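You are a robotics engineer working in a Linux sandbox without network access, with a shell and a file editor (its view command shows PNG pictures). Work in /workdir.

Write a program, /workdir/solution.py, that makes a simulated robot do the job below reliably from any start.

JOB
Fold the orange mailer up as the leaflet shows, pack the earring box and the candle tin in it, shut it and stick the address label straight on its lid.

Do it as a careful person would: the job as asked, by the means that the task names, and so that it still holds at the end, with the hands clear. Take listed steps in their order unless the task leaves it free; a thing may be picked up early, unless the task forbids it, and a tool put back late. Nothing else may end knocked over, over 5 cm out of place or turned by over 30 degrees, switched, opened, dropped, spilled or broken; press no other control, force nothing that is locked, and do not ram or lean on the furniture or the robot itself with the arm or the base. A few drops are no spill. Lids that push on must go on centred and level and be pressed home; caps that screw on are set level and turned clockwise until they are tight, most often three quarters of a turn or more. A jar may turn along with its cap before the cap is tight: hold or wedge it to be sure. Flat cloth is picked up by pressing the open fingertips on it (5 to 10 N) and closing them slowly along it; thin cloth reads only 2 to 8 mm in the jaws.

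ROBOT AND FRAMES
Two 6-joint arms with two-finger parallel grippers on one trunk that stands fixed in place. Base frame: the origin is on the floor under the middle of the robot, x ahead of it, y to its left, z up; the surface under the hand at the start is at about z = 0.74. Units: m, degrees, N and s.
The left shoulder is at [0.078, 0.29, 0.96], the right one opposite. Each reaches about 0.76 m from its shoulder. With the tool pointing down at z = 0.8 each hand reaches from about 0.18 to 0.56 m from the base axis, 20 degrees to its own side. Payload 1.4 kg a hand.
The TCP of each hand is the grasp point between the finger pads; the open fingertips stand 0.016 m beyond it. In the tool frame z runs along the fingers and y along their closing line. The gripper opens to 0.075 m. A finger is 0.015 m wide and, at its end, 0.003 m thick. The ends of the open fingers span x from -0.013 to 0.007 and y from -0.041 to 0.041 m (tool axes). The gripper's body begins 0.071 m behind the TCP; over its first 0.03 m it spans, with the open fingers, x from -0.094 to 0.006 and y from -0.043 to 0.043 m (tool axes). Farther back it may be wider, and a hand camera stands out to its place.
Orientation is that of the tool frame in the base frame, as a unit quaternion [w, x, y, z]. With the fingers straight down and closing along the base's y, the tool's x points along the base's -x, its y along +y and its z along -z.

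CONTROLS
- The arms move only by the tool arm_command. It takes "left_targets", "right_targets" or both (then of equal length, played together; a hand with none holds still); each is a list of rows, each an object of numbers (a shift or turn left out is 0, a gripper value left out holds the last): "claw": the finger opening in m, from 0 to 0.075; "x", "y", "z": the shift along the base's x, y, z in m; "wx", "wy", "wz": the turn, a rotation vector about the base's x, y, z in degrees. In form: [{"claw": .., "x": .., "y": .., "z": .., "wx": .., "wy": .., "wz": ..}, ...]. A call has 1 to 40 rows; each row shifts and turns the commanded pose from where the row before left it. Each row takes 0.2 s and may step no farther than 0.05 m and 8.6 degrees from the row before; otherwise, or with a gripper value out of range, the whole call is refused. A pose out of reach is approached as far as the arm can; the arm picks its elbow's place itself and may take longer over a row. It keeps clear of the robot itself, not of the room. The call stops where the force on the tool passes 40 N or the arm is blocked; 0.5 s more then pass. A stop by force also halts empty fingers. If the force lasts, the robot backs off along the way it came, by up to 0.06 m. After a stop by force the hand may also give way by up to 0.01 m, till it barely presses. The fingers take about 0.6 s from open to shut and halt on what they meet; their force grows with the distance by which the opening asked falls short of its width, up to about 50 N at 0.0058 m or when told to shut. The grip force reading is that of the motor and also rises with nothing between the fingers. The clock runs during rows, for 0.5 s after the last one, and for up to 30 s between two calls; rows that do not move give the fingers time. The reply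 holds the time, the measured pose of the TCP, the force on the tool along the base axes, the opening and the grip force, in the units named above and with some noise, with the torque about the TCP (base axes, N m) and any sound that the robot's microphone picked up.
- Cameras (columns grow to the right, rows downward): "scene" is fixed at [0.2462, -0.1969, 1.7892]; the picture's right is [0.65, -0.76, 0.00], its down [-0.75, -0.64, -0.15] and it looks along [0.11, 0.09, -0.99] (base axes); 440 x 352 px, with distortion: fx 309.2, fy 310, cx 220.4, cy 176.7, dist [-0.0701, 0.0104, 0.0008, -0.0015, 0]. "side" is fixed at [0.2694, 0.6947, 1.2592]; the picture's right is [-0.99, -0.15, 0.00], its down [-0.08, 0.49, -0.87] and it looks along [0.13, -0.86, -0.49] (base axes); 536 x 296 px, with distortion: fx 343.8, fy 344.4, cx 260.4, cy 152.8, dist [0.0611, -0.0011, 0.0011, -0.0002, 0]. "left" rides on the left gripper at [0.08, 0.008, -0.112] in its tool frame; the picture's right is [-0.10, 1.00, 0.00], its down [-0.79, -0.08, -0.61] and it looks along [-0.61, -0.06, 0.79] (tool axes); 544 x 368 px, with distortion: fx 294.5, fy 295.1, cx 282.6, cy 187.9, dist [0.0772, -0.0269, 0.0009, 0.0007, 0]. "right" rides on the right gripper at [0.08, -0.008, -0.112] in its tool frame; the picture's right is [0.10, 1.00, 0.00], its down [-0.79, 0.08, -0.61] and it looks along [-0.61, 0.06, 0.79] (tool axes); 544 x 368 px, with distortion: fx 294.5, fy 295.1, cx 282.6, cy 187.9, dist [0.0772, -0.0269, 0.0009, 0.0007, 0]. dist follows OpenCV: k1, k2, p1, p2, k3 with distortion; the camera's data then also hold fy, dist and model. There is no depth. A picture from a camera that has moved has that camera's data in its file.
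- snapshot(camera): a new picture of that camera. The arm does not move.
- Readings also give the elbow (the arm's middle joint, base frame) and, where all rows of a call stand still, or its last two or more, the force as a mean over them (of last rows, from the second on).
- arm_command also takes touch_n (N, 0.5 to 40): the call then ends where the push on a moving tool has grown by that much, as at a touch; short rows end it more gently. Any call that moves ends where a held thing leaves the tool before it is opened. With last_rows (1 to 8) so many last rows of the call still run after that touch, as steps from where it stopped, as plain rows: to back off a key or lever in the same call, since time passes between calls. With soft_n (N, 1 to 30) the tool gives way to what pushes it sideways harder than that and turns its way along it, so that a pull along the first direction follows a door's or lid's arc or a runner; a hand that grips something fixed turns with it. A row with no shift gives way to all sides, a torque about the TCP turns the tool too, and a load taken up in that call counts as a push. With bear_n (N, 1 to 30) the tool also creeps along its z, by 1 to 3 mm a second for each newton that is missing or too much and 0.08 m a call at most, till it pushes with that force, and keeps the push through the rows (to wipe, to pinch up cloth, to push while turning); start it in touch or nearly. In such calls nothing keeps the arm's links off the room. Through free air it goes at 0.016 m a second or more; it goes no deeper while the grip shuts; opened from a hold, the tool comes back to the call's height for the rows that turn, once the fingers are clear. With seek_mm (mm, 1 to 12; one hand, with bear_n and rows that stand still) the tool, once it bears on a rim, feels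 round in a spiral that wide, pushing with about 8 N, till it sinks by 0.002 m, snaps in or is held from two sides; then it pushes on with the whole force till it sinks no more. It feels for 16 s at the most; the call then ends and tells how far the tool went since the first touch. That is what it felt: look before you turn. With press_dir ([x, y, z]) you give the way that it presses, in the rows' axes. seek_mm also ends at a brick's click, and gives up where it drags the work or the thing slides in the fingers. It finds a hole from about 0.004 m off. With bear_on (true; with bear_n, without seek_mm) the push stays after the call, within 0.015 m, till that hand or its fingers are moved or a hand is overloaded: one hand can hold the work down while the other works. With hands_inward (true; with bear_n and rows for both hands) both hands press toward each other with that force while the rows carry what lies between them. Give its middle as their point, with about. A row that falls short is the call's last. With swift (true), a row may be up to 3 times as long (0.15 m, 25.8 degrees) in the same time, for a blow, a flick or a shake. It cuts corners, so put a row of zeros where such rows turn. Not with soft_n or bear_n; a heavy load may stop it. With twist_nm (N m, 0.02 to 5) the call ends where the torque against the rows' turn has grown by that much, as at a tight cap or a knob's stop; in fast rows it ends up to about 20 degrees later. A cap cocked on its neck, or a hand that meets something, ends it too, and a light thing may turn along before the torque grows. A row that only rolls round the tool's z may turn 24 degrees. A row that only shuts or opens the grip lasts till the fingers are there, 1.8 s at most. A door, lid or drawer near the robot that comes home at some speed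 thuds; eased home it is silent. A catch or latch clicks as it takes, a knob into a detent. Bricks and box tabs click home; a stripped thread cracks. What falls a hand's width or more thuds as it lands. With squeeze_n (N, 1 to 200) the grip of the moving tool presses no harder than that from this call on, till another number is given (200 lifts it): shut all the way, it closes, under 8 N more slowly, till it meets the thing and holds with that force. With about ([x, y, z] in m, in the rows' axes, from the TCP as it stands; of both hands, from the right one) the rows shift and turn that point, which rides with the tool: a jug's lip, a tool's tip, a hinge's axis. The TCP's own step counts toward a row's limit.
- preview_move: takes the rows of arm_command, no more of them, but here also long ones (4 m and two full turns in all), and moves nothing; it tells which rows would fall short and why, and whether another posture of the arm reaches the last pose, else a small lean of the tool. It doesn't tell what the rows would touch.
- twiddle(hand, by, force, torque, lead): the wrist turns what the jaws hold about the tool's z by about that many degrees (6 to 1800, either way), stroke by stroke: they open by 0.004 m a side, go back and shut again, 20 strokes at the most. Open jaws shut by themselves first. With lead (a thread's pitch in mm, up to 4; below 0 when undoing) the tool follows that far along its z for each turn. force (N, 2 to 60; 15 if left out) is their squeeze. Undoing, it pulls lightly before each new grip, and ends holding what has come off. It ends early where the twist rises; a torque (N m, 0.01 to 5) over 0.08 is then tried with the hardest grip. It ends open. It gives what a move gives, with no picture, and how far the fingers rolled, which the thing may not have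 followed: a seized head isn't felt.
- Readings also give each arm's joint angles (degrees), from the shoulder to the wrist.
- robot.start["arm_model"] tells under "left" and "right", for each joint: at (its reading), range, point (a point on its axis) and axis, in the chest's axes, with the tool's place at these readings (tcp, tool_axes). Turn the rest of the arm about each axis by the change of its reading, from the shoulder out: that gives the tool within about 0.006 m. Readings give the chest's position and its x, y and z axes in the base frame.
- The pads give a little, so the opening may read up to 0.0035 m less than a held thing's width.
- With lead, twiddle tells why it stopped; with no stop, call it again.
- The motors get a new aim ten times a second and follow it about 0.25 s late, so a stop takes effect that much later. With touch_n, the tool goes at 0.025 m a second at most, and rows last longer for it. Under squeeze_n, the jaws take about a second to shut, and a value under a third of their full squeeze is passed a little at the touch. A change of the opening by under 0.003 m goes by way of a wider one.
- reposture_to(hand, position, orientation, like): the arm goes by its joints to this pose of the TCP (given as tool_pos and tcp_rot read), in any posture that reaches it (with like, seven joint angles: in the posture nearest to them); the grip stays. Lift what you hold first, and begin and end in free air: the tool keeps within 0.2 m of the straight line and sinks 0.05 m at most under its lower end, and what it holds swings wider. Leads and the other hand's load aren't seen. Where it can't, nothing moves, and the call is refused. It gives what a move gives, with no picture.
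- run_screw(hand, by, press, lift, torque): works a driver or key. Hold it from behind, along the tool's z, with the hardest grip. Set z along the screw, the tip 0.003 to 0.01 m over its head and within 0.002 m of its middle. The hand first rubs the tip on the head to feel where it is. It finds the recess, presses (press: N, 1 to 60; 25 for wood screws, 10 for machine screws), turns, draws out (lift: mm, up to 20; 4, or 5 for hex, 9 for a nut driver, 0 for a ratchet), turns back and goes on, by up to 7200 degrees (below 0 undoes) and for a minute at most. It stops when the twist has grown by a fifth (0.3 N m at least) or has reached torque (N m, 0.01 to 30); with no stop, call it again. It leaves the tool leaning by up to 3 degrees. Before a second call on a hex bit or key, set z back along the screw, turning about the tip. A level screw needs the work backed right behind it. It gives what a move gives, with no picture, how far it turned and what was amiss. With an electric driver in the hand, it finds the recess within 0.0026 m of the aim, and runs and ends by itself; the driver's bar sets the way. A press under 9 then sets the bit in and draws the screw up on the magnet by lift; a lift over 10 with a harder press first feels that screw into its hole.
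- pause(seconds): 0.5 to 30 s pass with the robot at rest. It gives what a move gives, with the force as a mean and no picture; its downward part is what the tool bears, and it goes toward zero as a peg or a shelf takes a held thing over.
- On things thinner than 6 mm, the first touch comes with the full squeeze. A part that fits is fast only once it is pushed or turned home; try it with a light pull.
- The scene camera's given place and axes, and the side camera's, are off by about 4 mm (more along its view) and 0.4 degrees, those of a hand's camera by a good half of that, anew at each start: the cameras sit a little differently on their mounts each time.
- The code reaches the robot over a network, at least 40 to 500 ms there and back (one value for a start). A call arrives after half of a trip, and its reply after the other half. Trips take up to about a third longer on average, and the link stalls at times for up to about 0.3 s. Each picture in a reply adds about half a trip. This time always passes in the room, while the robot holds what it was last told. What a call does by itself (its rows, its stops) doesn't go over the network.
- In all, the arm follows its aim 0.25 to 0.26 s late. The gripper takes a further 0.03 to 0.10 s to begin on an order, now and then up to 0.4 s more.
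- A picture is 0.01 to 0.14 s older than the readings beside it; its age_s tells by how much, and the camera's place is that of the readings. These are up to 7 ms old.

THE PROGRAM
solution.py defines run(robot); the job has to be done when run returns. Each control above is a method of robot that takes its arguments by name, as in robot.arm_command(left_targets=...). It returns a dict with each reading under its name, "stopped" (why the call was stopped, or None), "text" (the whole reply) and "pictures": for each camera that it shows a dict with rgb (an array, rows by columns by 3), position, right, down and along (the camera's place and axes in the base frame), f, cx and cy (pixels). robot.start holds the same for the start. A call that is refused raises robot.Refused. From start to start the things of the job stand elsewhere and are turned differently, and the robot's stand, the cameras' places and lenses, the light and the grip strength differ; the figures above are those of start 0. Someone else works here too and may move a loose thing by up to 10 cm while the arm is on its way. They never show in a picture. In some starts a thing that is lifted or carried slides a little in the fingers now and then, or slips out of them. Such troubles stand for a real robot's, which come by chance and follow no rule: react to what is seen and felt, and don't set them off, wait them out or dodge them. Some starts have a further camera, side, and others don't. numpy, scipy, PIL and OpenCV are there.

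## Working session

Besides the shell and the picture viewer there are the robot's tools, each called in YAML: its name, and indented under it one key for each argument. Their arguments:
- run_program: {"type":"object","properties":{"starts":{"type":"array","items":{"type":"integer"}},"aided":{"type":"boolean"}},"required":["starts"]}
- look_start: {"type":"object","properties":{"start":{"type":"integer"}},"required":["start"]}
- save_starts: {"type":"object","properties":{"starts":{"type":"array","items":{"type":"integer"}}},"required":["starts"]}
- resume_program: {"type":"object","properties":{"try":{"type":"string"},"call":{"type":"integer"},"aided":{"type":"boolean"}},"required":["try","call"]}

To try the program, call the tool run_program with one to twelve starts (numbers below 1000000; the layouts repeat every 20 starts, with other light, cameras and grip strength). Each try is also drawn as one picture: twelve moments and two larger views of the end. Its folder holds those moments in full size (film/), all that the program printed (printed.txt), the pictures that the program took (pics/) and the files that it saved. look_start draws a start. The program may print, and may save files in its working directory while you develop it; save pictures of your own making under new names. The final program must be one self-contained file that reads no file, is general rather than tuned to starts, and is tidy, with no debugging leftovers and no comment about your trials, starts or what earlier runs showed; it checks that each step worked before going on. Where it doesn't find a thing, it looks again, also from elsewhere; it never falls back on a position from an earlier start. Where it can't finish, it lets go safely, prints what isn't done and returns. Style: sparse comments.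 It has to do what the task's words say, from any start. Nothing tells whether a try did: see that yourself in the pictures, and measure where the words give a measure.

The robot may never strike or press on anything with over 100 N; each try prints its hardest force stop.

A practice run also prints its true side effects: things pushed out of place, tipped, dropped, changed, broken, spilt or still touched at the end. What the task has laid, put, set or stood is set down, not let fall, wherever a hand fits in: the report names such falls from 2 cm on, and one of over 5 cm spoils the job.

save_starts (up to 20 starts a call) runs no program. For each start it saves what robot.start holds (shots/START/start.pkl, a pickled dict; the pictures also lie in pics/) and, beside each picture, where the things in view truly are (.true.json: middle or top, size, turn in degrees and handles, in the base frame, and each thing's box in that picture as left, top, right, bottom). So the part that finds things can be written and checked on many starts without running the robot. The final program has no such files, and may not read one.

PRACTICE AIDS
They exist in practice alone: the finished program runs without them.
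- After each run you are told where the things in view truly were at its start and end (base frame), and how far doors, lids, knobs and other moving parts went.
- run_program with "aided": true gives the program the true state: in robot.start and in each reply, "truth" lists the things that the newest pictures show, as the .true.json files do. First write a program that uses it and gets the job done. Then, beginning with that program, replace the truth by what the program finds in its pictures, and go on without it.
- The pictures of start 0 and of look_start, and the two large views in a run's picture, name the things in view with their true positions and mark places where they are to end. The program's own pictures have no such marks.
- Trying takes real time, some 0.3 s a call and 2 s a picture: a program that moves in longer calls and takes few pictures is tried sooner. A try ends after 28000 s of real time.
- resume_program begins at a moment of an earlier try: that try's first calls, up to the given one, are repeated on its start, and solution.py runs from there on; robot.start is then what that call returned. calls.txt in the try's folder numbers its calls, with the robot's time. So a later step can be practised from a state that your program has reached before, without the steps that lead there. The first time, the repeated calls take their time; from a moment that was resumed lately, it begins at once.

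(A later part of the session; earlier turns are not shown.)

```bash
cd /workdir; cat src/task.py
```

```text
from plan import *

# ---------------------------------------------------------------- the job

SIDEWAYS, FACING = ((1, 0), (-1, 180)), -90
LABEL_X = 12


def flat(dip, camera, skew):
    """Jaws in a plane that dips toward +y, the camera to the left (+1) or right, the fingers skewed within the plane."""
    x = np.array([-camera, 0, 0.0])
    return rx(-dip) @ rz(skew) @ np.c_[x, np.cross(EYE[1], x), EYE[1]]


class Job(Planner):

    # ------------------------------------------------ back and front walls

    def press_down(self, pin, force):
        self.do(other=[pin.but(speed=30), pin.but(force=force, speed=60)])

    def lift_base(self):
        """Tips the base up about the back crease while the other hand holds the back wall down."""
        def arc(angle, radius, roll, claw, along=0, across=0, speed=150):
            y, z = polar(radius, angle)
            force = polar(along, -angle) + polar(across * min(1, angle / 15), 90 - angle)
            return Way((30, 51.5 - y, z), tilt(-90, 0, roll), claw, -1, (0, *force), speed)

        pin, edge = Way((-20, 98, 3), tilt(-90, 0, -48), 2), arc(0, 172, 6, 72)
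        under = arc(2, 178, 33, 62)
        lying = self.state['back'] < 5
        self.go(edge.by(z=50) if lying else under.by(z=70), pin.by(z=45))
        self.confirm()
        self.do([edge.by(z=9) if lying else under.by(z=20)], [pin.by(z=10)], settle=True)
        self.press_down(pin, (0, -4, -27))
        if lying:
            # the fingertip carries the edge up by friction, far enough to leave a gap under it
            self.do([edge.but(speed=30), edge.but(force=(0, 0, -3), speed=30), edge.by(y=13, force=(0, 0, -3), speed=40),
                     edge.by(y=13, force=(0, 4, -3), speed=60)])
            self.do([arc(0.5, 159, 6, 72, 5, 2.5, 40)] + [arc(a, 159, 6 - a / 6, 72, 12, 2.5, 60) for a in (2, 5, 10, 15, 20, 28, 36)])
            self.do([arc(33, 159, 3, 72), arc(28, 188, 6, 72), arc(11, 188, 33, 62)])
        self.do([under.but(speed=100), arc(4, 138, 33, 62, 4, 2, 60)])
        self.do([arc(a, 139, 33, 48, np.interp(a, (15, 60), (3, 0)), 2.7, 100) for a in range(15, 120, 13)])
        self.expect(on_back=True, back=119)
        self.do([arc(a, 139, 33, 48) for a in (105, 90, 75, 60, 50)] + [arc(50, 139, 33, 48).back(65)])
        self.do(other=[pin.but(speed=100), pin.by(y=40, z=55)])
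        self.expect(back=57)

    def crease_back(self):
        """Bends the back crease as far as it goes and keeps it there, so that it stays nearly square."""
        def arc(angle, push=0, speed=150):
            y, z = polar(135, angle)
            return Way((20, 51.5 - y, z + 5), tilt(-90, 0, 40), 2, 0, (0, *polar(push, 90 - angle)), speed)

        pin, start = Way((0, 245, 3), tilt(-90, 0, -25), 2), self.state['back']
        self.go(arc(start - 16).back(70), pin.by(z=45))
        self.confirm()
        self.do([arc(start - 16)], [pin.by(z=10)])
        self.press_down(pin, (0, 0, -15))
        self.do([arc(a, 2) for a in np.linspace(start, 142, 6)] + [arc(150, 2.5, 80)])
        self.wait(30)
        self.do([arc(a, 0, 200) for a in np.linspace(140, 64, 6)] + [arc(64).back(70)])
        self.do(other=[pin.but(speed=100), pin.by(y=15, z=60)])
        self.expect(back=82)

    def fold_front(self):
        """Pinches the raised front wall and rolls it over while laying the base back on the table."""
        def grip(tip, bend, claw=0, depth=16, force=(0, 0), speed=70):
            R, t = fold({'front': bend}, *tipped(tip))['front']
            return Way(R @ (32, -51.5 - depth, 1.5) + t, R @ rz(-18) @ tilt(-90, 0, 90), claw, 0, (0, *force), speed)

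        start = self.state['back'], self.state['front']
        self.go(grip(*start, 40, 85))
        self.confirm()
        self.do([grip(*start, 40, speed=80)], settle=True)
        self.do([grip(*start)], hold=3)
        self.pinched(self.roles()[0], 'front wall')
        self.expect(on_back=False, back=71, front=60)
        self.do([grip(70, 2)] + [grip(a, b, force=polar(3.6, -90 - a) + polar(4 * (a > 20), -a)) for a, b in ((55, 7), (35, 33), (15, 73))]
                + [grip(0, 106, force=(0, -6.6))])
        self.wait(5)
        self.do([grip(0, 70, force=(0, -1), speed=100)])
        self.do([grip(0, 70, 50)], hold=3)
        self.do([grip(0, 70, 50, 95, speed=120)])

    # ------------------------------------------------ ears and side walls

    def hold_front(self, pitch=24):
        hold = self.take_front(-44, pitch)
        self.do(other=[hold.but(force=(0, 0, -14))])
        self.look(self.roles()[0])
        return hold

    def fold_ears(self):
        """Pushes one side's two ears well past square, so that they spring back to it."""
        def back(e, push=0):
            x, y = polar(35, -e) + polar(7, 90 - e)
            R = lean(*[np.interp(e, (-15, 45, 90, 125, 155), v)
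                       for v in ((0, -20, -40, -55, -60), (42, 42, 35, 30, 25), (0, -15, -20, -25, -30))])
            return Way((80 + x, 51.5 + y, 14), R, 2, 0, (*polar(push, -90 - e), 0), 80)

        def front(e, push=0):
            x, y = polar(35, e) + polar(7, e - 90)
            return Way((80 + x, -51.5 + y, 14), lean(-60, 30, np.interp(e, (0, 90, 155), (-15, -5, 0))), 2, 0,
                       (*polar(push, 90 + e), 0), 80)

        hold, sweep = self.hold_front(), (10, 45, 70, 90, 110, 125, 140, 155)
        self.go(back(-15).but(tip=(152, 80, 34)))
        self.do([back(-15).but(tip=(135, 74, 16), speed=100), back(-15)], settle=True)
        self.do([back(e, 3.2) for e in sweep])
        self.wait(3)
        self.do([back(120), back(80), back(55), back(55).but(tip=(140, 0, 37), speed=150)]
                + [front(-15).but(tip=tip, speed=150) for tip in ((155, -75, 37), (125, -75, 16))] + [front(-15)])
        self.do([front(e, 3.2) for e in sweep])
        self.wait(3)
        self.do([front(120), front(80), front(55), front(55).but(tip=(145, -15, 37), speed=150), front(55).but(tip=(160, -15, 70), speed=150)])
        self.expect(back_ear_=88, front_ear_=90, back=min(self.state['back'], 66))
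        self.leave_front(hold)

    def roll_side(self):
        """Raises a side flap, rolls it over the ears and draws the inner wall down into its slot."""
        def chord(angle, length, along, across):
            (x, z), (fx, fz) = polar(length, angle), polar(-along, angle) + polar(across, angle + 90)
            return Way((83.2 + x, -30, z - 10), tilt(0, 0, 24), 2, 1, (fx, 0, fz), 50)

        def push(wall, curl, force, claw, pitch=30, roll=15, y=-5, speed=60):
            R, t = fold({'outer+': wall, 'top+': curl / 2, 'inner+': curl / 2})['inner+']
            return Way(R @ (188, y, -1.5) + t + (0, 0, 2), tilt(0, pitch, roll), claw, 1, force * R[:, 2], speed)

        def astride(x, z, roll, claw, force=(0, 0, 0), speed=50):
            return Way((x, -5, z), tilt(0, 30, roll), claw, 0, force, speed)

        hold, aside = self.hold_front(), Way((215, -5, 52), tilt(0, 0, 40), 2, 1)
        if self.angle('outer_') < 15:
            edge = Way((216, -30, 5), tilt(0, 0, 24), 2, 1, speed=60)
            self.go(edge.by(z=28))
            self.do([edge.by(z=9), edge], [hold.but(speed=100), hold.by(z=27)])
            self.do([edge.by(x=-12, z=-1, force=(-3, 0, 0), speed=50)])
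            self.do([chord(10, 120, 4, 1), chord(14, 119, 4.5, 1.5)], [hold, hold.but(force=(0, 0, -14))])
            self.do([chord(25, 118, 4, 2), chord(38, 117, 3, 2.4), push(50, 20, 2.5, 2, 15, 22, -20), push(70, 20, 2.5, 2)])
            self.do([push(50, 10, 0, 2, 15, 22, speed=150), push(25, 0, 0, 2, 0, 30, speed=150), aside])
            self.expect(outer_=38, top_=3, inner_=3)
        else:
            self.go(aside)
        if self.state['back'] < 84:
            # the back wall has to stand upright, or its ear props the wall's top
            lid = aside.but(finger=0)
            self.do([lid.but(tip=tip) for tip in ((205, 90, 82), (160, 125, 92))]
                    + [lid.but(tip=tip, speed=100) for tip in ((108, 118, 92), (108, 75, 102))]
                    + [lid.but(tip=(108, 56, 102), force=(0, -1, 0), speed=60)])
            self.wait(2)
            self.do([lid.but(tip=(108, 80, 102), speed=60), lid.but(tip=(165, 85, 97)), lid.but(tip=(215, 70, 72)), aside])
            self.expect(back=81)
        self.look(self.roles()[0], loose=('outer_', 'top_', 'inner_'))
        if self.angle('outer_') < 15:
            raise Trouble('the side flap has not come up')
        self.do([push(25, 0, 0, 2, 0, 30, speed=150), push(50, 10, 1, 2, 15, 22, speed=100), push(70, 20, 2.5, 20)])
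        self.do([push(80, 22, 3, 40), push(90, 26, 3.5, 56), push(90, 65, 4, 56), push(90, 95, 4, 56), push(90, 115, 3, 56),
                 astride(43, 32, 10, 50, (0, 0, -3)).but(finger=1, force=(0, 0, -3))])
        self.do([astride(62, 28, 6, 38, (-1, 0, -3)), astride(68, 28, 4, 26, (-1, 0, -2))], hold=1)
        self.do([astride(72, 34, 1, 16, (0, 0, -1), 30), astride(78, 40, 1, 12, speed=30)], hold=1)
        self.do([astride(79, 40, 1, 0)], hold=5, squeeze_n=12)
        self.do([astride(79, z, 1, 0, (0, 0, -11), 30) for z in (30, 22, 14)], hold=2)
        self.do([astride(79, 20, 1, 0, speed=30)])
        self.do([astride(79, 20, 1, 30)], hold=2, squeeze_n=200)
        self.do([astride(80, 92, 1, 30, speed=120).by(y=-30)])
        self.expect(outer_=90, top_=86, inner_=92, back=87)
        self.leave_front(hold)

    def seat_side(self):
        """Presses a rolled wall's top, which drives its tab home."""
        top = Way((79, 0, 60), tilt(-30, 10), 4)
        self.go(top.by(z=40))
        self.confirm()
        self.do([top.by(z=8, speed=80)], settle=True)
        self.do([top.but(speed=25), top.but(force=(0, 0, -22), speed=40)], hold=2)
        self.do([top.by(z=2, speed=80), top.by(6, -10, 40)])
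        self.expect(top_=90, inner_=90)

    # ------------------------------------------------ goods

    def lowering(self, x):
        """The left or right hand's way down into the mailer."""
        return Way((x, 5, 7), tilt(0, 25), 56)

    def reach_in(self):
        for x in (-30, 30):
            self.do([self.lowering(x).by(y=-20, z=90), self.lowering(x)])

    def inside(self, pose):
        R, t = place(pose_of(self.state))
        local = (place(pose)[1] - t) @ R
        return local[0] if within(local, 130, 80) else None

    def pack(self, name):
        for _ in range(5):
            try:
                if self.grips_on(name, (25,))[0][0] < 2:
                    self.set_aside(name, np.zeros((0, 3)))
                hand = self.grips_on(name, (25,))[0][1]
                self.arrange([self.reach_in], [(-SIDE[hand], FACING)])
                grip = next(option[1:] for option in self.grips_on(name, (25,)) if option[1] == hand)
                down = self.lowering(-np.copysign(30, sum(self.packed.values()) - 1)).moved(*place(pose_of(self.state)))
                over = down.but(claw=0).by(*rz(self.state['yaw']) @ (0, -14, 80))
                self.pick(name, *grip)
                self.fly({hand: over}, 12)
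                self.play_ways({hand: [down.by(z=60, claw=0, speed=100)]})
                self.put(name, hand, down)
                self.inspect()
                self.seek(name, [self.view(hand)])
            except Trouble as trouble:
                self.recover(trouble)
                self.inspect()
                self.seek(name)
            x = self.inside(self.things[name])
            if x is not None:
                self.packed[name] = x
                del self.things[name]
                return
        raise Trouble(f'the {name} could not be packed')

    # ------------------------------------------------ lid

    def fold_flap(self):
        """One hand holds the lid upright through its flat wing, the other cranks the tuck flap over."""
        def crank(e, push=0):
            R = lean(*[np.interp(e, (-20, 45, 90, 125, 155), v)
                       for v in ((-70, -70, -70, -60, -60), (60, 55, 45, 45, 45), (5, 0, -5, -25, -38))])
            return Way((25, *(polar(43, 90 + e) + polar(5, e) + (53, 162))), R, 2, 0, (0, *polar(push, 180 + e)), 70)

        (hand, holder), hold = self.roles(), Way((-42, 53, 120), tilt(90, -50), 0, speed=60)
        lid = hold.but(tip=(-42, 51.5 + 122 / np.tan(np.radians(self.state['back'] + self.state['lid'] / 2)), 120), claw=40)
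        self.go(other=lid.back(105))
        self.confirm()
        self.do(other=[lid.back(30, speed=120), lid], settle=True)
        self.grips[holder] = pose_of(self.state)
        self.do(other=[lid.but(claw=0)], hold=3)
        self.pinched(holder, 'lid')
        self.do(other=[hold])
        self.expect(back=89, lid=0)
        self.look(hand)
        self.go(crank(-20).but(tip=(110, 85, 240)))
        self.do([crank(-16)], settle=True)
        push = 8.5
        for e in (0, 12, 30, 48, 66, 84, 102, 120, 136):
            way = crank(e, push)
            self.do([way], [hold.but(force=way.force * [0, -1, 0], speed=70)])
            if e and self.tape is None:
                # the crease's resistance is read from how far the fingertip lags
                arm, unit = self.arms[hand], self.placed(hand, crank(e, 1))
                missing = (unit.tip - arm.tip()) @ unit.force / arm.softness(arm.aim, unit.force)
                push = np.clip(push + 0.7 * (missing + 0.2 * (push + missing)), 6, 12)
        self.wait(15)
        self.do([crank(125), crank(100), crank(70), crank(70).but(tip=(120, 0, 200), speed=150)], [hold])
        self.expect(flap=79)
        self.do(other=[hold.but(claw=30)], hold=2)
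        self.do(other=[hold.back(105, claw=30, speed=120)])
        self.grips = {}

    def fold_wing(self):
        """Pushes a lid wing round with the finger's flank on its outer edge."""
        def crank(e, push=0):
            way, radius = np.clip(e + 18, 0, 62), np.interp(e, (44, 80), (28, 40))
            off = 7.5 + (49 - radius) * np.tan(np.radians(np.clip(way - e, 0, 18))) - np.interp(e, (62, 120), (0, 4))
            x, y = polar(radius, -e) + polar(off, 90 - e)
            y += hinge - push / 5 * np.interp(e, (0, 45, 90, 135), (10, 8, 0, -6))
            return Way((72 + x, y, np.interp(e, (44, 80), (105, 108))), lean(-way, *polar(55, -way)), 2, 0,
                       (*polar(push, -90 - e), 0), 80)

        hold = self.hold_front(36)
        hinge = 51.5 + 115 / np.tan(np.radians(self.state['back'] + self.state['lid'] / 2))
        self.go(crank(-22).but(tip=(140, hinge + 35, 125)))
        self.do([crank(-22)], settle=True)
        self.do([crank(e, np.interp(e, (60, 110), (4.8, 3.8))) for e in (0, 20, 35, 50, 65, 80, 95, 110, 125, 140, 150, 160)])
        self.wait(10)
        self.do([crank(130), crank(100), crank(70), crank(70).but(tip=(135, -25, 130), speed=150)])
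        self.expect(wing_=102)
        self.leave_front(hold)

    def shut_lid(self):
        """Swings the lid down with its corner in the V of the open fingers, which keeps the flap bent in."""
        def vee(angle, reach, claw, force=(0, 0), roll=0, speed=60):
            y, z = hinge + polar(100 - reach, 90 + angle) + polar(1.5, angle)
            return Way((15, y, z), rx(roll) @ tilt(90, 30), claw, -1, (0, *force), speed)

        hinge, start = (51.5, 1.5) + polar(57.8, self.state['back']), self.state['back'] + self.state['lid'] - 90
        corner = vee(start, 10, 26)
        self.go(corner.by(15, 8, 35))
        self.confirm()
        self.do([corner.by(y=5, z=14, speed=80)], settle=True)
        self.do([corner.by(y=2, force=(0, 0, -2), speed=40), vee(start, 16, 26, (0, -5))])
        swing = ((0, 20, (-3, -9), 0), (12, 26, (-2, -9), 0), (25, 26, (-1, -7), 0), (40, 26, (0, -5), 10),
                 (52, 26, (0, -4), 22), (60, 26, (0, -3.7), 30), (68, 26, (0, -3.5), 36))
        self.do([vee(a, reach, 26, force, roll) for a, reach, force, roll in swing if a >= min(start, 68)])
        self.expect(lid=180 - self.state['back'], flap=90, **{'wing+': 90, 'wing-': 90})
        self.do([vee(70, 26, 50, (0, -4), 25)], hold=1)
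        self.do([vee(80, 26, 56, (0, -5), 5), vee(88, 26, 56, (0, -6), -10), vee(91, 26, 56, (0, -10), -15)])
        self.wait(10)
        self.do([vee(88, 26, 56, roll=-15), vee(88, 26, 56, roll=-15).but(tip=(15, -25, 120))])

    # ------------------------------------------------ label

    def label_grips(self):
        """The tool's axes that can take the label off the printer, the flattest first."""
        arm, options = self.arms['right'], []
        for grip in product((40, 48, 56), (-1, 1), range(-32, 33, 8)):
            ways = [Way(tip, flat(*grip), 22).moved(*place(self.things[LABEL])) for tip in ((0, -24, 76), (0, -70, 110))]
            joints, rooms = zip(*[arm.inverse(w.p, w.R, False) for w in ways])
            bodies = [arm.body(q, 22) for q in joints]
            margin = min(2 * min(rooms), *[min(gap(b, TRUNK_BOXES), self.room.gaps(b[0][22:], b[1][22:]).min()) + 6 for b in bodies])
            options.append((min(margin, 18) - 0.6 * abs(grip[0] - 48) - grip[1] - 0.2 * abs(grip[2]), grip))
        return [grip for _, grip in sorted(options, reverse=True)]

    def take_label(self, jaws):
        R, t = place(self.things[LABEL])
        self.watch((200, 270), right=(t + (0, 0, LABEL_HEIGHT), (0.15, 0, -1)))
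        self.seek(LABEL, [self.view('right')])
        grip = Way((0, -24, 76), flat(*jaws), 22, speed=40)
        there = lambda *ways: {'right': [way.moved(*place(self.things[LABEL])) for way in ways]}
        self.fly({'right': there(grip.by(y=-42, z=34))['right'][0]})
        self.play_ways(there(grip.by(y=-26, speed=80)), settle=True)
        self.play_ways(there(grip), settle=True)
        self.play_ways(there(grip.but(claw=0)), hold=4)
        self.play_ways(there(*[grip.by(0, y, z, claw=0, speed=speed) for y, z, speed in ((-19, 5, 30), (-44, 25, 30), (-46, 60, 60))]))
        self.arms['right'].load = dict(ahead=50, radius=40, width=0)

    def lay_label(self, jaws):
        """Touches the label's far end to the lid and lays the rest down from there."""
        def arc(angle, radius=63, claw=0, speed=30):
            return Way((LABEL_X, *(polar(radius, 180 - angle) + (40, 60))), flat(*jaws), claw, speed=speed)

        thumb, dip = Way((LABEL_X - 5, 27, 60), tilt(-100, 38), 2), jaws[0]
        self.go(arc(dip).by(z=30), thumb.by(-85, 0, 55))
        self.look()
        self.do([arc(dip).by(z=10, speed=60)], settle=True)
        self.do([arc(dip - 2, speed=20)] + [arc(a, 62 + (a < 20)) for a in np.linspace(dip - 12, 6, 4)])
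        self.do(other=[thumb.by(z=15, speed=80), thumb.but(speed=30), thumb.but(force=(0, 0, -6), speed=40)], hold=2)
        self.arms['right'].load = None
        self.do([arc(6, claw=12)], hold=3)
        self.do([arc(6, claw=12, speed=speed).by(*shift) for shift, speed in (((0, -20, -1), 20), ((0, -47, 6), 40), ((40, -57, 55), 100))])
        dabs = [thumb.but(tip=(LABEL_X + x, y, 60)) for x, y in ((0, 0), (0, -28), (-18, -28), (18, -28), (18, 28), (-18, 28))]
        self.do(other=[thumb.by(z=10, speed=80)] + [way for dab in dabs for way in (
            dab.by(z=8, speed=100), dab.but(force=(0, 0, -6), speed=50), dab.by(z=8, speed=80))] + [thumb.by(-45, -15, 50)])

    def stick_label(self):
        grip = self.label_grips()[0]
        self.arrange([partial(self.lay_label, grip)], [(1, FACING)])
        self.take_label(grip)
        self.lay_label(grip)
        self.inspect()

    # ------------------------------------------------ order of work

    def attempt(self, stage, plans, done, then=(), tries=3):
        """Carries out a stage until the pictures show that it has worked."""
        for _ in range(tries):
            before = self.state
            try:
                self.arrange([stage, *then], plans)
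                before = self.state
                stage()
            except Trouble as trouble:
                self.recover(trouble)
                reached, self.state = self.state, before
                self.state = reached if isinstance(trouble, Moved) else posed(self.rehearse(self.s, stage)[1], pose_of(reached))
            self.inspect(before)
            if done():
                return
        raise Trouble('the mailer has not taken the fold')

    def raise_back(self):
        self.attempt(self.lift_base, SIDEWAYS, lambda: self.state['back'] > 35, (self.crease_back, self.fold_front), 6)

    def set_back(self):
        self.attempt(self.crease_back, SIDEWAYS, lambda: self.state['back'] > 75)

    def raise_front(self):
        self.attempt(self.fold_front, SIDEWAYS, lambda: self.state['front'] > 42 and not self.state['on_back'])

    def turn_ears(self, s):
        self.attempt(self.fold_ears, [(s, FACING)], lambda: min(self.angle('back_ear_'), self.angle('front_ear_')) > 62)

    def raise_side(self, s):
        self.attempt(self.roll_side, [(s, FACING)], lambda: self.angle('outer_') > 75 and self.angle('top_') + self.angle('inner_') > 150)

    def lock_side(self, s):
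        self.attempt(self.seat_side, [(s, FACING)], lambda: self.angle('outer_') > 80 and self.angle('top_') + self.angle('inner_') > 165)

    def bend_flap(self):
        self.attempt(self.fold_flap, [(1, FACING), (-1, FACING)], lambda: self.state['flap'] > 62)

    def bend_wing(self, s):
        self.attempt(self.fold_wing, [(s, FACING)], lambda: self.angle('wing_') > 85)

    def close(self):
        def then():
            side, self.s = self.s, 1
            self.lay_label(self.label_grips()[0])
            self.s = side

        self.attempt(self.shut_lid, [(-1, FACING), (1, FACING)], lambda: self.state['back'] + self.state['lid'] > 165, [then])

    def chores(self):
        sides = (('right', 1), ('left', -1))
        return [('finding the things', self.survey), ('raising the back wall', self.raise_back),
                ('creasing the back wall', self.set_back), ('the front wall', self.raise_front),
                *[(f'the {name} ears', partial(self.turn_ears, s)) for name, s in sides],
                *[chore for name, s in sides for chore in ((f'the {name} side wall', partial(self.raise_side, s)),
                                                           (f'locking the {name} side wall', partial(self.lock_side, s)))],
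                *[(f'packing the {name}', partial(self.pack, name)) for name in GOODS],
                ('the tuck flap', self.bend_flap), *[(f'the {name} lid wing', partial(self.bend_wing, s)) for name, s in sides],
                ('shutting the lid', self.close), ('the address label', self.stick_label)]


def run(robot):
    job = Job(robot)
    chores = job.chores()
    try:
        while chores:
            chores[0][1]()
            del chores[0]
        print('Done.')
    except Trouble as trouble:
        job.recover(trouble)
        print('Not done:', ', '.join(name for name, _ in chores))
```

```bash
cd /workdir; cat src/core.py src/card.py
```

```text
"""Folds the mailer, packs it, shuts it and labels it.

Lengths are in mm and angles in degrees. The world frame is the robot's base frame lifted to the table top.
"""
import copy
import re
from functools import partial
from itertools import islice, product

import cv2
import numpy as np
from scipy.ndimage import map_coordinates
from scipy.optimize import least_squares
from scipy.spatial.transform import Rotation

TABLE = np.array([0, 0, 740.0])
HANDS = ('left', 'right')
SIDE = {'left': 1, 'right': -1}
EYE = np.eye(3)


class Trouble(Exception):
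    pass


# ---------------------------------------------------------------- geometry

def rx(a):
    c, s = np.cos(np.radians(a)), np.sin(np.radians(a))
    return np.array([[1, 0, 0], [0, c, -s], [0, s, c]])


def ry(a):
    c, s = np.cos(np.radians(a)), np.sin(np.radians(a))
    return np.array([[c, 0, s], [0, 1, 0], [-s, 0, c]])


def rz(a):
    c, s = np.cos(np.radians(a)), np.sin(np.radians(a))
    return np.array([[c, -s, 0], [s, c, 0], [0, 0, 1]])


def turn(v):
    return cv2.Rodrigues(np.radians(np.asarray(v, float)))[0]


def unturn(R):
    return np.degrees(Rotation.from_matrix(R).as_rotvec())


def wrap(a):
    return (a + 180) % 360 - 180


def polar(r, a):
    return r * np.array([np.cos(np.radians(a)), np.sin(np.radians(a))])


def heading(v):
    return np.degrees(np.arctan2(v[1], v[0]))


def norm(v):
    return np.sqrt(np.sum(np.square(v), -1))


def place(pose):
    """Axes and origin of a pose (x, y, yaw) on the table."""
    return rz(pose[2]), np.array([pose[0], pose[1], 0.0])


DOWN = np.diag([-1.0, 1.0, -1.0])


def tilt(az, pitch=0, roll=0):
    """Tool down, its slanted side facing az degrees left of +y; pitch tips it that way, roll to its left."""
    return rz(90 + az) @ ry(-pitch) @ rx(roll) @ DOWN


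def lean(az, x, y):
    """Tool down, its slanted side facing az, with its body leaning toward +x and +y by these angles."""
    return turn((-y, x, 0)) @ tilt(az)


# ---------------------------------------------------------------- arms

LIMITS = np.array([[-148, 173], [-88, 118], [2, 175], [-88, 88], [2, 178], [-118, 118]], float)
STIFFNESS = np.array([85, 85, 85, 15, 15, 12.0]) * 1000
DEAD_BAND = np.array([0.27, 0.75, 0.46, 0.42, 0.42, 0.42])
PLAY = np.array([0.15, 0.06, 0, 0, 0.04, 0.04])
FLEX = np.array([0, 0.05, 0.03, 0.38, 0.37, 0.3])
BEYOND = np.triu(np.tile([0, 1.3, 1.0, 0.45, 0.35, 0.65], (6, 1)))
SHOULDER = np.array([60, 300, 220.9])
UPPER, FORE, WRIST, BEND = 264, 252.5, 74.4, 13.65
FLANGE = np.array([44, 0, 166.3])
TIP = np.array([-1, 0, 16.0])


def chain(q, sg):
    """TCP, tool axes, and a point and direction of each joint's axis."""
    o = SHOULDER * [1, sg, 1]
    R = rz(-sg * q[0])
    points, axes = [o], [np.array([0, 0, -sg * 1.0])]
    for step, angle in (((20, 0, 0), q[1]), ((0, 0, UPPER), q[2] - BEND), ((0, 0, FORE), q[3] + BEND)):
        o = o + R @ step
        points.append(o)
        axes.append(R[:, 1])
        R = R @ ry(angle)
    o = o + WRIST * R[:, 2]
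    axes.append(-sg * R[:, 0])
    R = R @ rx(-sg * (q[4] - 90))
    axes.append(-sg * R[:, 2])
    R = R @ rz(-sg * q[5])
    return o + R @ FLANGE, R, np.array(points + [o, o]), np.array(axes)


def solve(p, R, sg):
    """Joint angles for a TCP pose, and how much farther the arm could stretch."""
    w = p - R @ FLANGE - SHOULDER * [1, sg, 1]
    az = heading(w)
    M = rz(-az) @ R
    pitch = np.arctan2(M[0, 2], M[2, 2]) % (2 * np.pi)
    r = np.hypot(w[0], w[1]) - 20 - WRIST * np.sin(pitch)
    z = w[2] - WRIST * np.cos(pitch)
    e = np.arccos(min(1, max(-1, (r * r + z * z - UPPER ** 2 - FORE ** 2) / (2 * UPPER * FORE))))
    q2 = np.degrees(np.arctan2(r, z) - np.arctan2(FORE * np.sin(e), UPPER + FORE * np.cos(e)))
    q3 = np.degrees(e) + BEND
    q = np.array([-sg * az, q2, q3, np.degrees(pitch) - q2 - q3,
                  90 + sg * np.degrees(np.arcsin(min(1, max(-1, M[1, 2])))),
                  -sg * np.degrees(np.arctan2(M[1, 0], M[1, 1]))])
    return q, UPPER + FORE - np.hypot(r, z)


def sag(q, sg):
    """How far the joints give under the arm's weight without the readings showing it."""
    _, R, J, axes = chain(q, sg)
    centres = np.array([J[1], (J[1] + J[2]) / 2, (J[2] + J[3]) / 2, (J[3] + J[4]) / 2, J[4] + 20 * R[:, 2],
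                        J[4] + R @ [10, 0, 80]])
    lever = BEYOND @ centres - BEYOND.sum(1)[:, None] * J
    torque = 9.81e-3 * (lever[:, 0] * axes[:, 1] - lever[:, 1] * axes[:, 0])
    return FLEX * torque + 0.11 * np.tanh(torque / [1, 0.3, 0.3, 0.1, 0.1, 0.5])


BLADE = np.array([(-1, 2, 13, 4), (-5, 3, 3, 7), (-3, 5, -12, 9), (-19, 5, -12, 9), (-5, 8, -33, 12), (-25, 8, -33, 12),
                  (-42, 8, -33, 12), (-6, 12, -55, 14), (-32, 12, -55, 14), (-58, 12, -55, 14), (-82, 12, -58, 13)], float)
PALM = np.array([(x, y, -76, 17) for x in (-80, -56, -32, -8) for y in (-28, 0, 28)]
                + [(-44, 0, z, 33) for z in (-105, -130, -155, -180)]
                + [(x, 0, -122, 10) for x in (0, 20, 40, 60)] + [(90, 0, -123, 25)], float)
TRUNK = [(EYE, np.array([0, 0, 130]), np.array([145, 450, 25])), (EYE, np.array([0, 0, 460]), np.array([70, 70, 350]))]


def spheres(q, sg, claw):
    """Centres and radii of spheres that cover an arm from its elbow on, the fingers first."""
    p, R, J, axes = chain(q, sg)
    blade = BLADE + [0, claw / 2, 0, 0]
    hand = np.vstack([blade, blade * [1, -1, 1, 1], PALM])
    links = np.vstack([J[4] + np.outer([-15, 30, 70], sg * axes[4]), J[3] + np.outer([-15, 15], axes[3]),
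                       J[2] + np.outer(np.arange(6) / 6, J[3] - J[2])])
    return np.vstack([p + hand[:, :3] @ R.T, links]), np.concatenate([hand[:, 3], np.full(len(links), 38)])


def stack(boxes):
    return [np.array(column) for column in zip(*boxes)]


TRUNK_BOXES = stack(TRUNK)


def gap(body, boxes):
    """The least distance of the spheres from the boxes (stacked axes, centres, half sizes)."""
    centres, radii = body
    R, c, half = boxes
    return (norm(np.maximum(np.abs((centres - c[:, None]) @ R) - half[:, None], 0)) - radii).min()


def apart(a, b):
    return (norm(a[0][:, None] - b[0]) - a[1][:, None] - b[1]).min()


def route(start, goal, room, margin):
    """Joint waypoints that keep room(q) over the margin, except close to the two ends."""
    lever = np.resize([7, 7, 5, 4, 3, 2.0], len(start))
    far = lambda a, b: norm((a - b) * lever)
    ends = [(q, room(q) - 3) for q in (start, goal)]

    def free(a, b):
        steps = np.linspace(a, b, int(far(a, b) / 12) + 2)[1:]
        return all(room(q) >= min([margin] + [r + 0.15 * far(q, e) for e, r in ends]) for q in steps)

    if free(start, goal):
        return [start, goal]
    if len(start) > 6:
        return None
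    rng = np.random.default_rng(0)
    trees = [[[start]], [[goal]]]
    for k in range(1500):
        spread = 15 + k / 15
        aim = np.clip(start + rng.random() * (goal - start) + spread * rng.uniform(-1, 1, 6), *(LIMITS + [5, -5]).T)
        a = min(trees[k % 2], key=lambda path: far(path[-1], aim))
        q = a[-1] + (aim - a[-1]) * min(1, 80 / far(aim, a[-1]))
        again, stretch = solve(*chain(q, 1)[:2], 1)
        if stretch < 4 or np.abs(again - q).max() > 0.1 or not free(a[-1], q):
            continue
        trees[k % 2].append(a + [q])
        b = min(trees[1 - k % 2], key=lambda path: far(path[-1], q))
        if free(q, b[-1]):
            path = (a + [q] + b[::-1])[::1 - 2 * (k % 2)]
            for _ in range(40):
                i, j = np.sort(rng.uniform(0, len(path) - 1, 2))
                u, v = (path[int(t)] + t % 1 * (path[int(t) + 1] - path[int(t)]) for t in (i, j))
                if int(j) > int(i) and free(u, v):
                    path = path[:int(i) + 1] + [u, v] + path[int(j) + 1:]
            return path
    return None


class Way:
    """A waypoint: a fingertip's place (finger +1 or -1, 0 for their middle) and the force it exerts."""

    def __init__(self, tip, R, claw, finger=0, force=(0, 0, 0), speed=150):
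        self.tip, self.R, self.claw, self.finger, self.speed = np.asarray(tip, float), R, claw, finger, speed
        self.force = np.asarray(force, float)
        self.p = self.tip - R @ (TIP + [0, finger * claw / 2, 0])

    def but(self, **changes):
        """A copy with these changes and, unless one is given, no force."""
        return Way(**{'tip': self.tip, 'R': self.R, 'claw': self.claw, 'finger': self.finger, 'speed': self.speed, **changes})

    def by(self, x=0, y=0, z=0, **changes):
        return self.but(tip=self.tip + [x, y, z], **changes)

    def back(self, distance, **changes):
        return self.but(tip=self.tip - distance * self.R[:, 2], **changes)

    def moved(self, R, t):
        return self.but(tip=R @ self.tip + t, R=R @ self.R, force=R @ self.force)

    def mirrored(self):
        flip = np.array([-1, 1, 1])
        return self.but(tip=flip * self.tip, R=flip[:, None] * self.R * [1, -1, 1], finger=-self.finger,
                        force=flip * self.force)


class Arm:
    """One arm. Its error holds the joints' offsets, the shift and turn of its base, and those of its camera."""

    def __init__(self, name, reply):
        self.name, self.sg = name, SIDE[name]
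        self.bias, self.drag = np.zeros(6), np.zeros(6)
        self.correct(np.r_[np.zeros(10), -0.8, np.zeros(7)])
        self.read(reply)
        self.claw = self.opening
        self.lost = self.reset = False
        self.load = None
        self.resync()

    def correct(self, error):
        self.error, self.offset, self.Rb = error, error[:6], turn(error[9:12])
        shoulder = SHOULDER * [1, self.sg, 1]
        self.tb = shoulder + error[6:9] - self.Rb @ shoulder
        along = np.array([-0.6092, -self.sg * 0.06, 0.7907])
        right = np.cross(along, [0, 0, 1])
        self.lens = np.array([79.5, self.sg * 7.8, -111.7]), np.c_[right, np.cross(along, right), along]
        self.lens = self.lens[0], self.lens[1] / norm(self.lens[1].T)

    def read(self, reply):
        w, x, y, z = reply[self.name + '_tcp_rot']
        self.seen = 1000 * np.array(reply[self.name + '_tool_pos']) - TABLE, Rotation.from_quat([x, y, z, w]).as_matrix()
        self.q = solve(*self.seen, self.sg)[0]
        self.opening = 1000 * reply[self.name + '_opening']

    def resync(self):
        self.sent, self.aim, self.push = self.seen, self.q.copy(), np.zeros(3)
        self.drag = np.zeros(6)

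    def forward(self, q):
        """The true pose of the TCP at these readings."""
        p, R = chain(q + self.offset + sag(q + self.offset, self.sg), self.sg)[:2]
        return self.Rb @ p + self.tb, self.Rb @ R

    def inverse(self, p, R, exact=True):
        """The readings for a true pose, and the room left to the limits (mm of stretch or degrees)."""
        q, stretch = solve((p - self.tb) @ self.Rb, self.Rb.T @ R, self.sg)
        q = q - self.offset - (sag(q - sag(q, self.sg), self.sg) if exact else 0)
        return q, min((q - LIMITS[:, 0]).min(), (LIMITS[:, 1] - q).min(), stretch)

    def body(self, q=None, claw=None):
        centres, radii = spheres((self.q if q is None else q) + self.offset, self.sg, self.claw if claw is None else claw)
        return centres @ self.Rb.T + self.tb, radii

    def laden(self, q, claw):
        """The body with one more sphere for what the hand carries."""
        centres, radii = self.body(q, claw)
        if not self.load:
            return centres, radii
        p, R = self.forward(q)
        return np.vstack([centres, p + self.load['ahead'] * R[:, 2]]), np.r_[radii, self.load['radius']]

    def dropped(self):
        return bool(self.load) and self.opening < self.load['width'] - 6

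    def camera(self, q, drag):
        p, R = self.forward(q - PLAY * drag)
        Rc = R @ self.lens[1]
        return p + R @ self.lens[0] + Rc @ self.error[12:15], Rc @ turn(self.error[15:])

    def tip(self, finger=0):
        p, R = self.forward(self.q - PLAY * self.drag)
        return p + R @ (TIP + [0, finger * self.opening / 2, 0])

    def give(self, q, force):
        """Joint deflections that make the fingertip exert this force."""
        p, R, points, axes = chain(q, self.sg)
        return np.degrees(np.cross(axes, p + R @ TIP - points) @ force / STIFFNESS)

    def softness(self, q, direction):
        """How many mm the fingertip gives for each newton along this direction."""
        p, R, points, axes = chain(q, self.sg)
        return (np.cross(axes, p + R @ TIP - points) @ direction) ** 2 @ (1 / STIFFNESS)

    def steps(self, a, b):
        """How many rows the leg from state a to waypoint b needs."""
        p, R, force = a
        q = self.inverse(b.p, b.R, False)[0]
        sunk = norm(chain(q + self.give(q, b.force - force), self.sg)[0] - chain(q, self.sg)[0])
        spin = norm(unturn(b.R @ R.T))
        return int(np.ceil(max((norm(b.p - p) + sunk) / (0.2 * b.speed), spin / min(6.0, 1 + 0.045 * b.speed), 1) - 1e-6))

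    def row(self, p, R, force, claw):
        q = self.inverse(p, R)[0]
        if np.abs(q - self.aim).max() > 0.01:
            self.drag = np.clip(self.drag + (q - self.aim) / 0.08, -1, 1)
        self.aim, self.push, self.claw, self.reset = q, force, claw, False
        p, R = chain(q + self.drag * (DEAD_BAND + PLAY) - self.bias + self.give(q, force), self.sg)[:2]
        shift, spin = p - self.sent[0], unturn(R @ self.sent[1].T)
        scale = min(1, 49 / (norm(shift) + 1e-9), 8.5 / (norm(spin) + 1e-9))
        shift, spin = shift * scale, spin * scale
        self.sent = self.sent[0] + shift, turn(spin) @ self.sent[1]
        row = dict(zip(('x', 'y', 'z', 'wx', 'wy', 'wz'), map(float, np.r_[shift / 1000, spin])))
        return dict(row, claw=float(np.clip(claw / 1000, 0, 0.075)))


class Rig:
    def __init__(self, robot):
        self.robot = robot
        self.arms = {h: Arm(h, robot.start) for h in HANDS}
        self.text = ''

    def call(self, control, **arguments):
        try:
            reply = getattr(self.robot, control)(**arguments)
        except self.robot.Refused as refusal:
            for arm in self.arms.values():
                arm.lost |= arm.name + '_targets' in arguments
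            raise Trouble(f'a call was refused: {refusal}') from None
        if 'left_tool_pos' in reply:
            for arm in self.arms.values():
                arm.read(reply)
        self.text += reply['text']
        return reply

    def move(self, paths, hold=0, **options):
        """Plays the hands' waypoints leg by leg together. Returns why it stopped early, or None."""
        arms = [self.arms[h] for h in paths]
        state = {a.name: (*a.forward(a.aim), a.push) for a in arms}
        plan = {a.name: [] for a in arms}
        for leg in range(max(map(len, paths.values()))):
            ways = {a.name: paths[a.name][min(leg, len(paths[a.name]) - 1)] for a in arms}
            n = max(a.steps(state[a.name], ways[a.name]) for a in arms)
            for a in arms:
                (p, R, force), w = state[a.name], ways[a.name]
                spin = unturn(w.R @ R.T)
                for t in np.arange(1, n + 1) / n:
                    plan[a.name].append((p + t * (w.p - p), turn(t * spin) @ R, force + t * (w.force - force), w.claw))
                state[a.name] = w.p, w.R, w.force
        return self.play({h: rows + rows[-1:] * hold for h, rows in plan.items()}, **options)

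    def play(self, plan, **options):
        count, first = len(next(iter(plan.values()))), 0
        while first < count:
            part = {h: rows[first:first + 40] for h, rows in plan.items()}
            for a in self.arms.values():
                # a stop takes the push off an idle hand too
                if a.reset and a.name not in plan and a.push.any():
                    part[a.name] = [(*a.forward(a.aim), a.push, a.claw)] * min(40, count - first)
            reply = self.call('arm_command', **options,
                              **{h + '_targets': [self.arms[h].row(*s) for s in rows] for h, rows in part.items()})
            stop = reply['stopped'] or ('out of reach' if 'out of reach' in reply['text'] else None)
            if not stop:
                first += 40
                continue
            for a in self.arms.values():
                if a.name in plan:
                    a.resync()
                    a.lost |= not reply['stopped']
                elif reply['stopped']:
                    a.sent, a.reset = a.seen, True
            row = re.search(r'row (\d+)', stop)
            if 'left the tool' not in stop or not row or any(a.dropped() for a in self.arms.values()):
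                return stop
            first += max(int(row.group(1)) - 1, 1)
        return None

    def anchor(self, arm):
        """After a row out of reach the commanded pose is unknown; this sets it to the present one."""
        p, R = arm.seen
        self.call('reposture_to', hand=arm.name, position=((p + TABLE) / 1000).tolist(),
                  orientation=np.roll(Rotation.from_matrix(R).as_quat(), 1).tolist())
        arm.resync()
        arm.sent, arm.lost = (p, R), False

    def travel(self, goals, clear, margin=20):
        """Takes the hands through free air to these waypoints, together where they can, else in the given order."""
        arms = [self.arms[h] for h in goals]
        ends = []
        for a in arms:
            if a.lost:
                self.anchor(a)
            q, room = a.inverse(goals[a.name].p, goals[a.name].R)
            if room < 0:
                raise Trouble(f'the {a.name} hand cannot reach {goals[a.name].tip.round()}')
            ends.append(q)
            a.bias *= 1 - min(0.7, np.abs(q - a.aim).max() / 60)
        idle = [a.body() for a in self.arms.values() if a not in arms]

        def room(q):
            moving = [a.laden(joints, max(a.opening, goals[a.name].claw)) for a, joints in zip(arms, q.reshape(-1, 6))]
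            return min([clear(body) for body in moving] + [apart(*moving, *idle) - 12])

        path = route(np.concatenate([a.aim for a in arms]), np.concatenate(ends), room, margin)
        if path is None and len(arms) > 1:
            for h in goals:
                self.travel({h: goals[h]}, clear, margin)
            return
        if path is None and margin > 8:
            return self.travel(goals, clear, margin / 2)
        if path is None:
            raise Trouble(f'no free way for the {arms[0].name} hand')
        fine = np.vstack([path[:1]] + [np.linspace(a, b, 12)[1:] for a, b in zip(path, path[1:])]).reshape(-1, len(arms), 6)
        cost = np.full(len(fine) - 1, 1e-6)
        for k, a in enumerate(arms):
            poses = [chain(q, a.sg)[:2] for q in fine[:, k]]
            cost = np.maximum(cost, [max(norm(p1 - p0) / 42, norm(unturn(R1 @ R0.T)) / 7.5)
                                     for (p0, R0), (p1, R1) in zip(poses, poses[1:])])
        clock = np.r_[0, np.cumsum(cost)]
        ticks = np.linspace(0, clock[-1], int(clock[-1]) + 2)[1:]
        plan = {}
        for k, a in enumerate(arms):
            joints = np.array([np.interp(ticks, clock, column) for column in fine[:, k].T]).T
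            plan[a.name] = [(*a.forward(q), np.zeros(3), goals[a.name].claw) for q in joints]
        stop = self.play(plan)
        if stop:
            raise Trouble(f'a move through free air was stopped: {stop}')

    def settle(self, *hands, within=1.2):
        """Takes out what friction has left, for hands in free air."""
        for _ in range(2):
            rows = {}
            for a in map(self.arms.get, hands):
                p, R = a.forward(a.aim)
                if norm(p + R @ TIP - a.tip()) < within:
                    continue
                miss = a.aim - a.q + PLAY * a.drag
                way = np.where(np.abs(a.drag) > 0.99, a.drag, np.sign(miss))
                a.bias = np.clip(a.bias - np.where(way == a.drag, miss, 0), -1.5, 1.5)
                # a joint that has overshot goes back and comes again from the same side
                a.drag = np.where(miss * way < -0.08, -1.3 * way, way)
                rows[a.name + '_targets'] = [a.row(p, R, a.push, a.claw) for _ in range(2)]
                a.drag = way
                rows[a.name + '_targets'] += [a.row(p, R, a.push, a.claw) for _ in range(2)]
            if not rows:
                return
            self.call('arm_command', **rows)
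from core import *

# ---------------------------------------------------------------- the mailer (x right, y toward the lid)

CARD = 3.0


def symmetric(half):
    return half + [(-x, y) for x, y in half[::-1]]


def _panels():
    """name: (parent, a point of its crease, the crease's axis, outline in the flat blank)"""
    ear = [(79.8, 55), (124.5, 55), (127, 57.5), (127, 91), (103, 105), (79.8, 107)]
    panels = {
        'base': (None, (0, 0), (0, 0), symmetric([(83.2, -51.5), (83.2, 51.5)])),
        'front': ('base', (0, -51.5), (-1, 0),
                  symmetric([(2, -98.7), (7.5, -101.5), (11, -109.5), (79.8, -109.5), (79.8, -51.5)])),
        'back': ('base', (0, 51.5), (1, 0), symmetric([(79.8, 51.5), (79.8, 109.3)])),
        'lid': ('back', (0, 109.3), (1, 0), symmetric([(72, 109.3), (72, 209)])),
        'flap': ('lid', (0, 209), (1, 0), symmetric([(67, 209), (67, 243), (65.5, 250), (61, 256.5), (54, 260), (48, 261)])),
    }
    for s, end in ((1, '+'), (-1, '-')):
        for name, parent, x, outline in (
                ('outer', 'base', 83.2, [(83.2, -53), (141.2, -53), (141.2, 53), (83.2, 53)]),
                ('top', 'outer' + end, 141.2, [(141.2, -48.7), (148, -48.7), (148, 48.7), (141.2, 48.7)]),
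                ('inner', 'top' + end, 148, [(148, -48.5), (204.5, -46), (204.5, -11), (207, -9), (207, 9), (204.5, 11),
                                             (204.5, 46), (148, 48.5)]),
                ('front ear', 'front', 79.8, [(x, -y) for x, y in ear[::-1]]),
                ('back ear', 'back', 79.8, ear),
                ('wing', 'lid', 72, [(72, 111), (80, 112.5), (88, 116), (97, 122.5), (105, 131), (113, 142), (121, 154),
                                     (121, 185), (72, 201.5)])):
            panels[name + end] = parent, (s * x, 0), (0, -s), [(s * x, y) for x, y in outline[::s]]
    return {n: (p, np.r_[o, CARD / 2], np.r_[a, 0.0], np.c_[np.array(v), np.full(len(v), CARD / 2)])
            for n, (p, o, a, v) in panels.items()}


PANELS = _panels()
NAMES = list(PANELS)


def fold(angles, R=EYE, t=np.zeros(3)):
    """Each panel's rotation and shift from the flat blank, for these crease angles and this pose of the base."""
    frames = {'base': (R, t)}
    for name, (parent, origin, axis, _) in PANELS.items():
        if parent:
            Rp, tp = frames[parent]
            Rc = Rp @ turn(axis * angles[name]) if angles.get(name) else Rp
            frames[name] = Rc, tp + (Rp - Rc) @ origin
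    return frames


def panel_boxes(frames):
    """Bounding boxes (axes, centre, half size) of the panels."""
    boxes = []
    for name, (R, t) in frames.items():
        low, high = PANELS[name][3].min(0), PANELS[name][3].max(0)
        boxes.append((R, R @ (low + high) / 2 + t, (high - low + [0, 0, CARD]) / 2))
    return boxes
```

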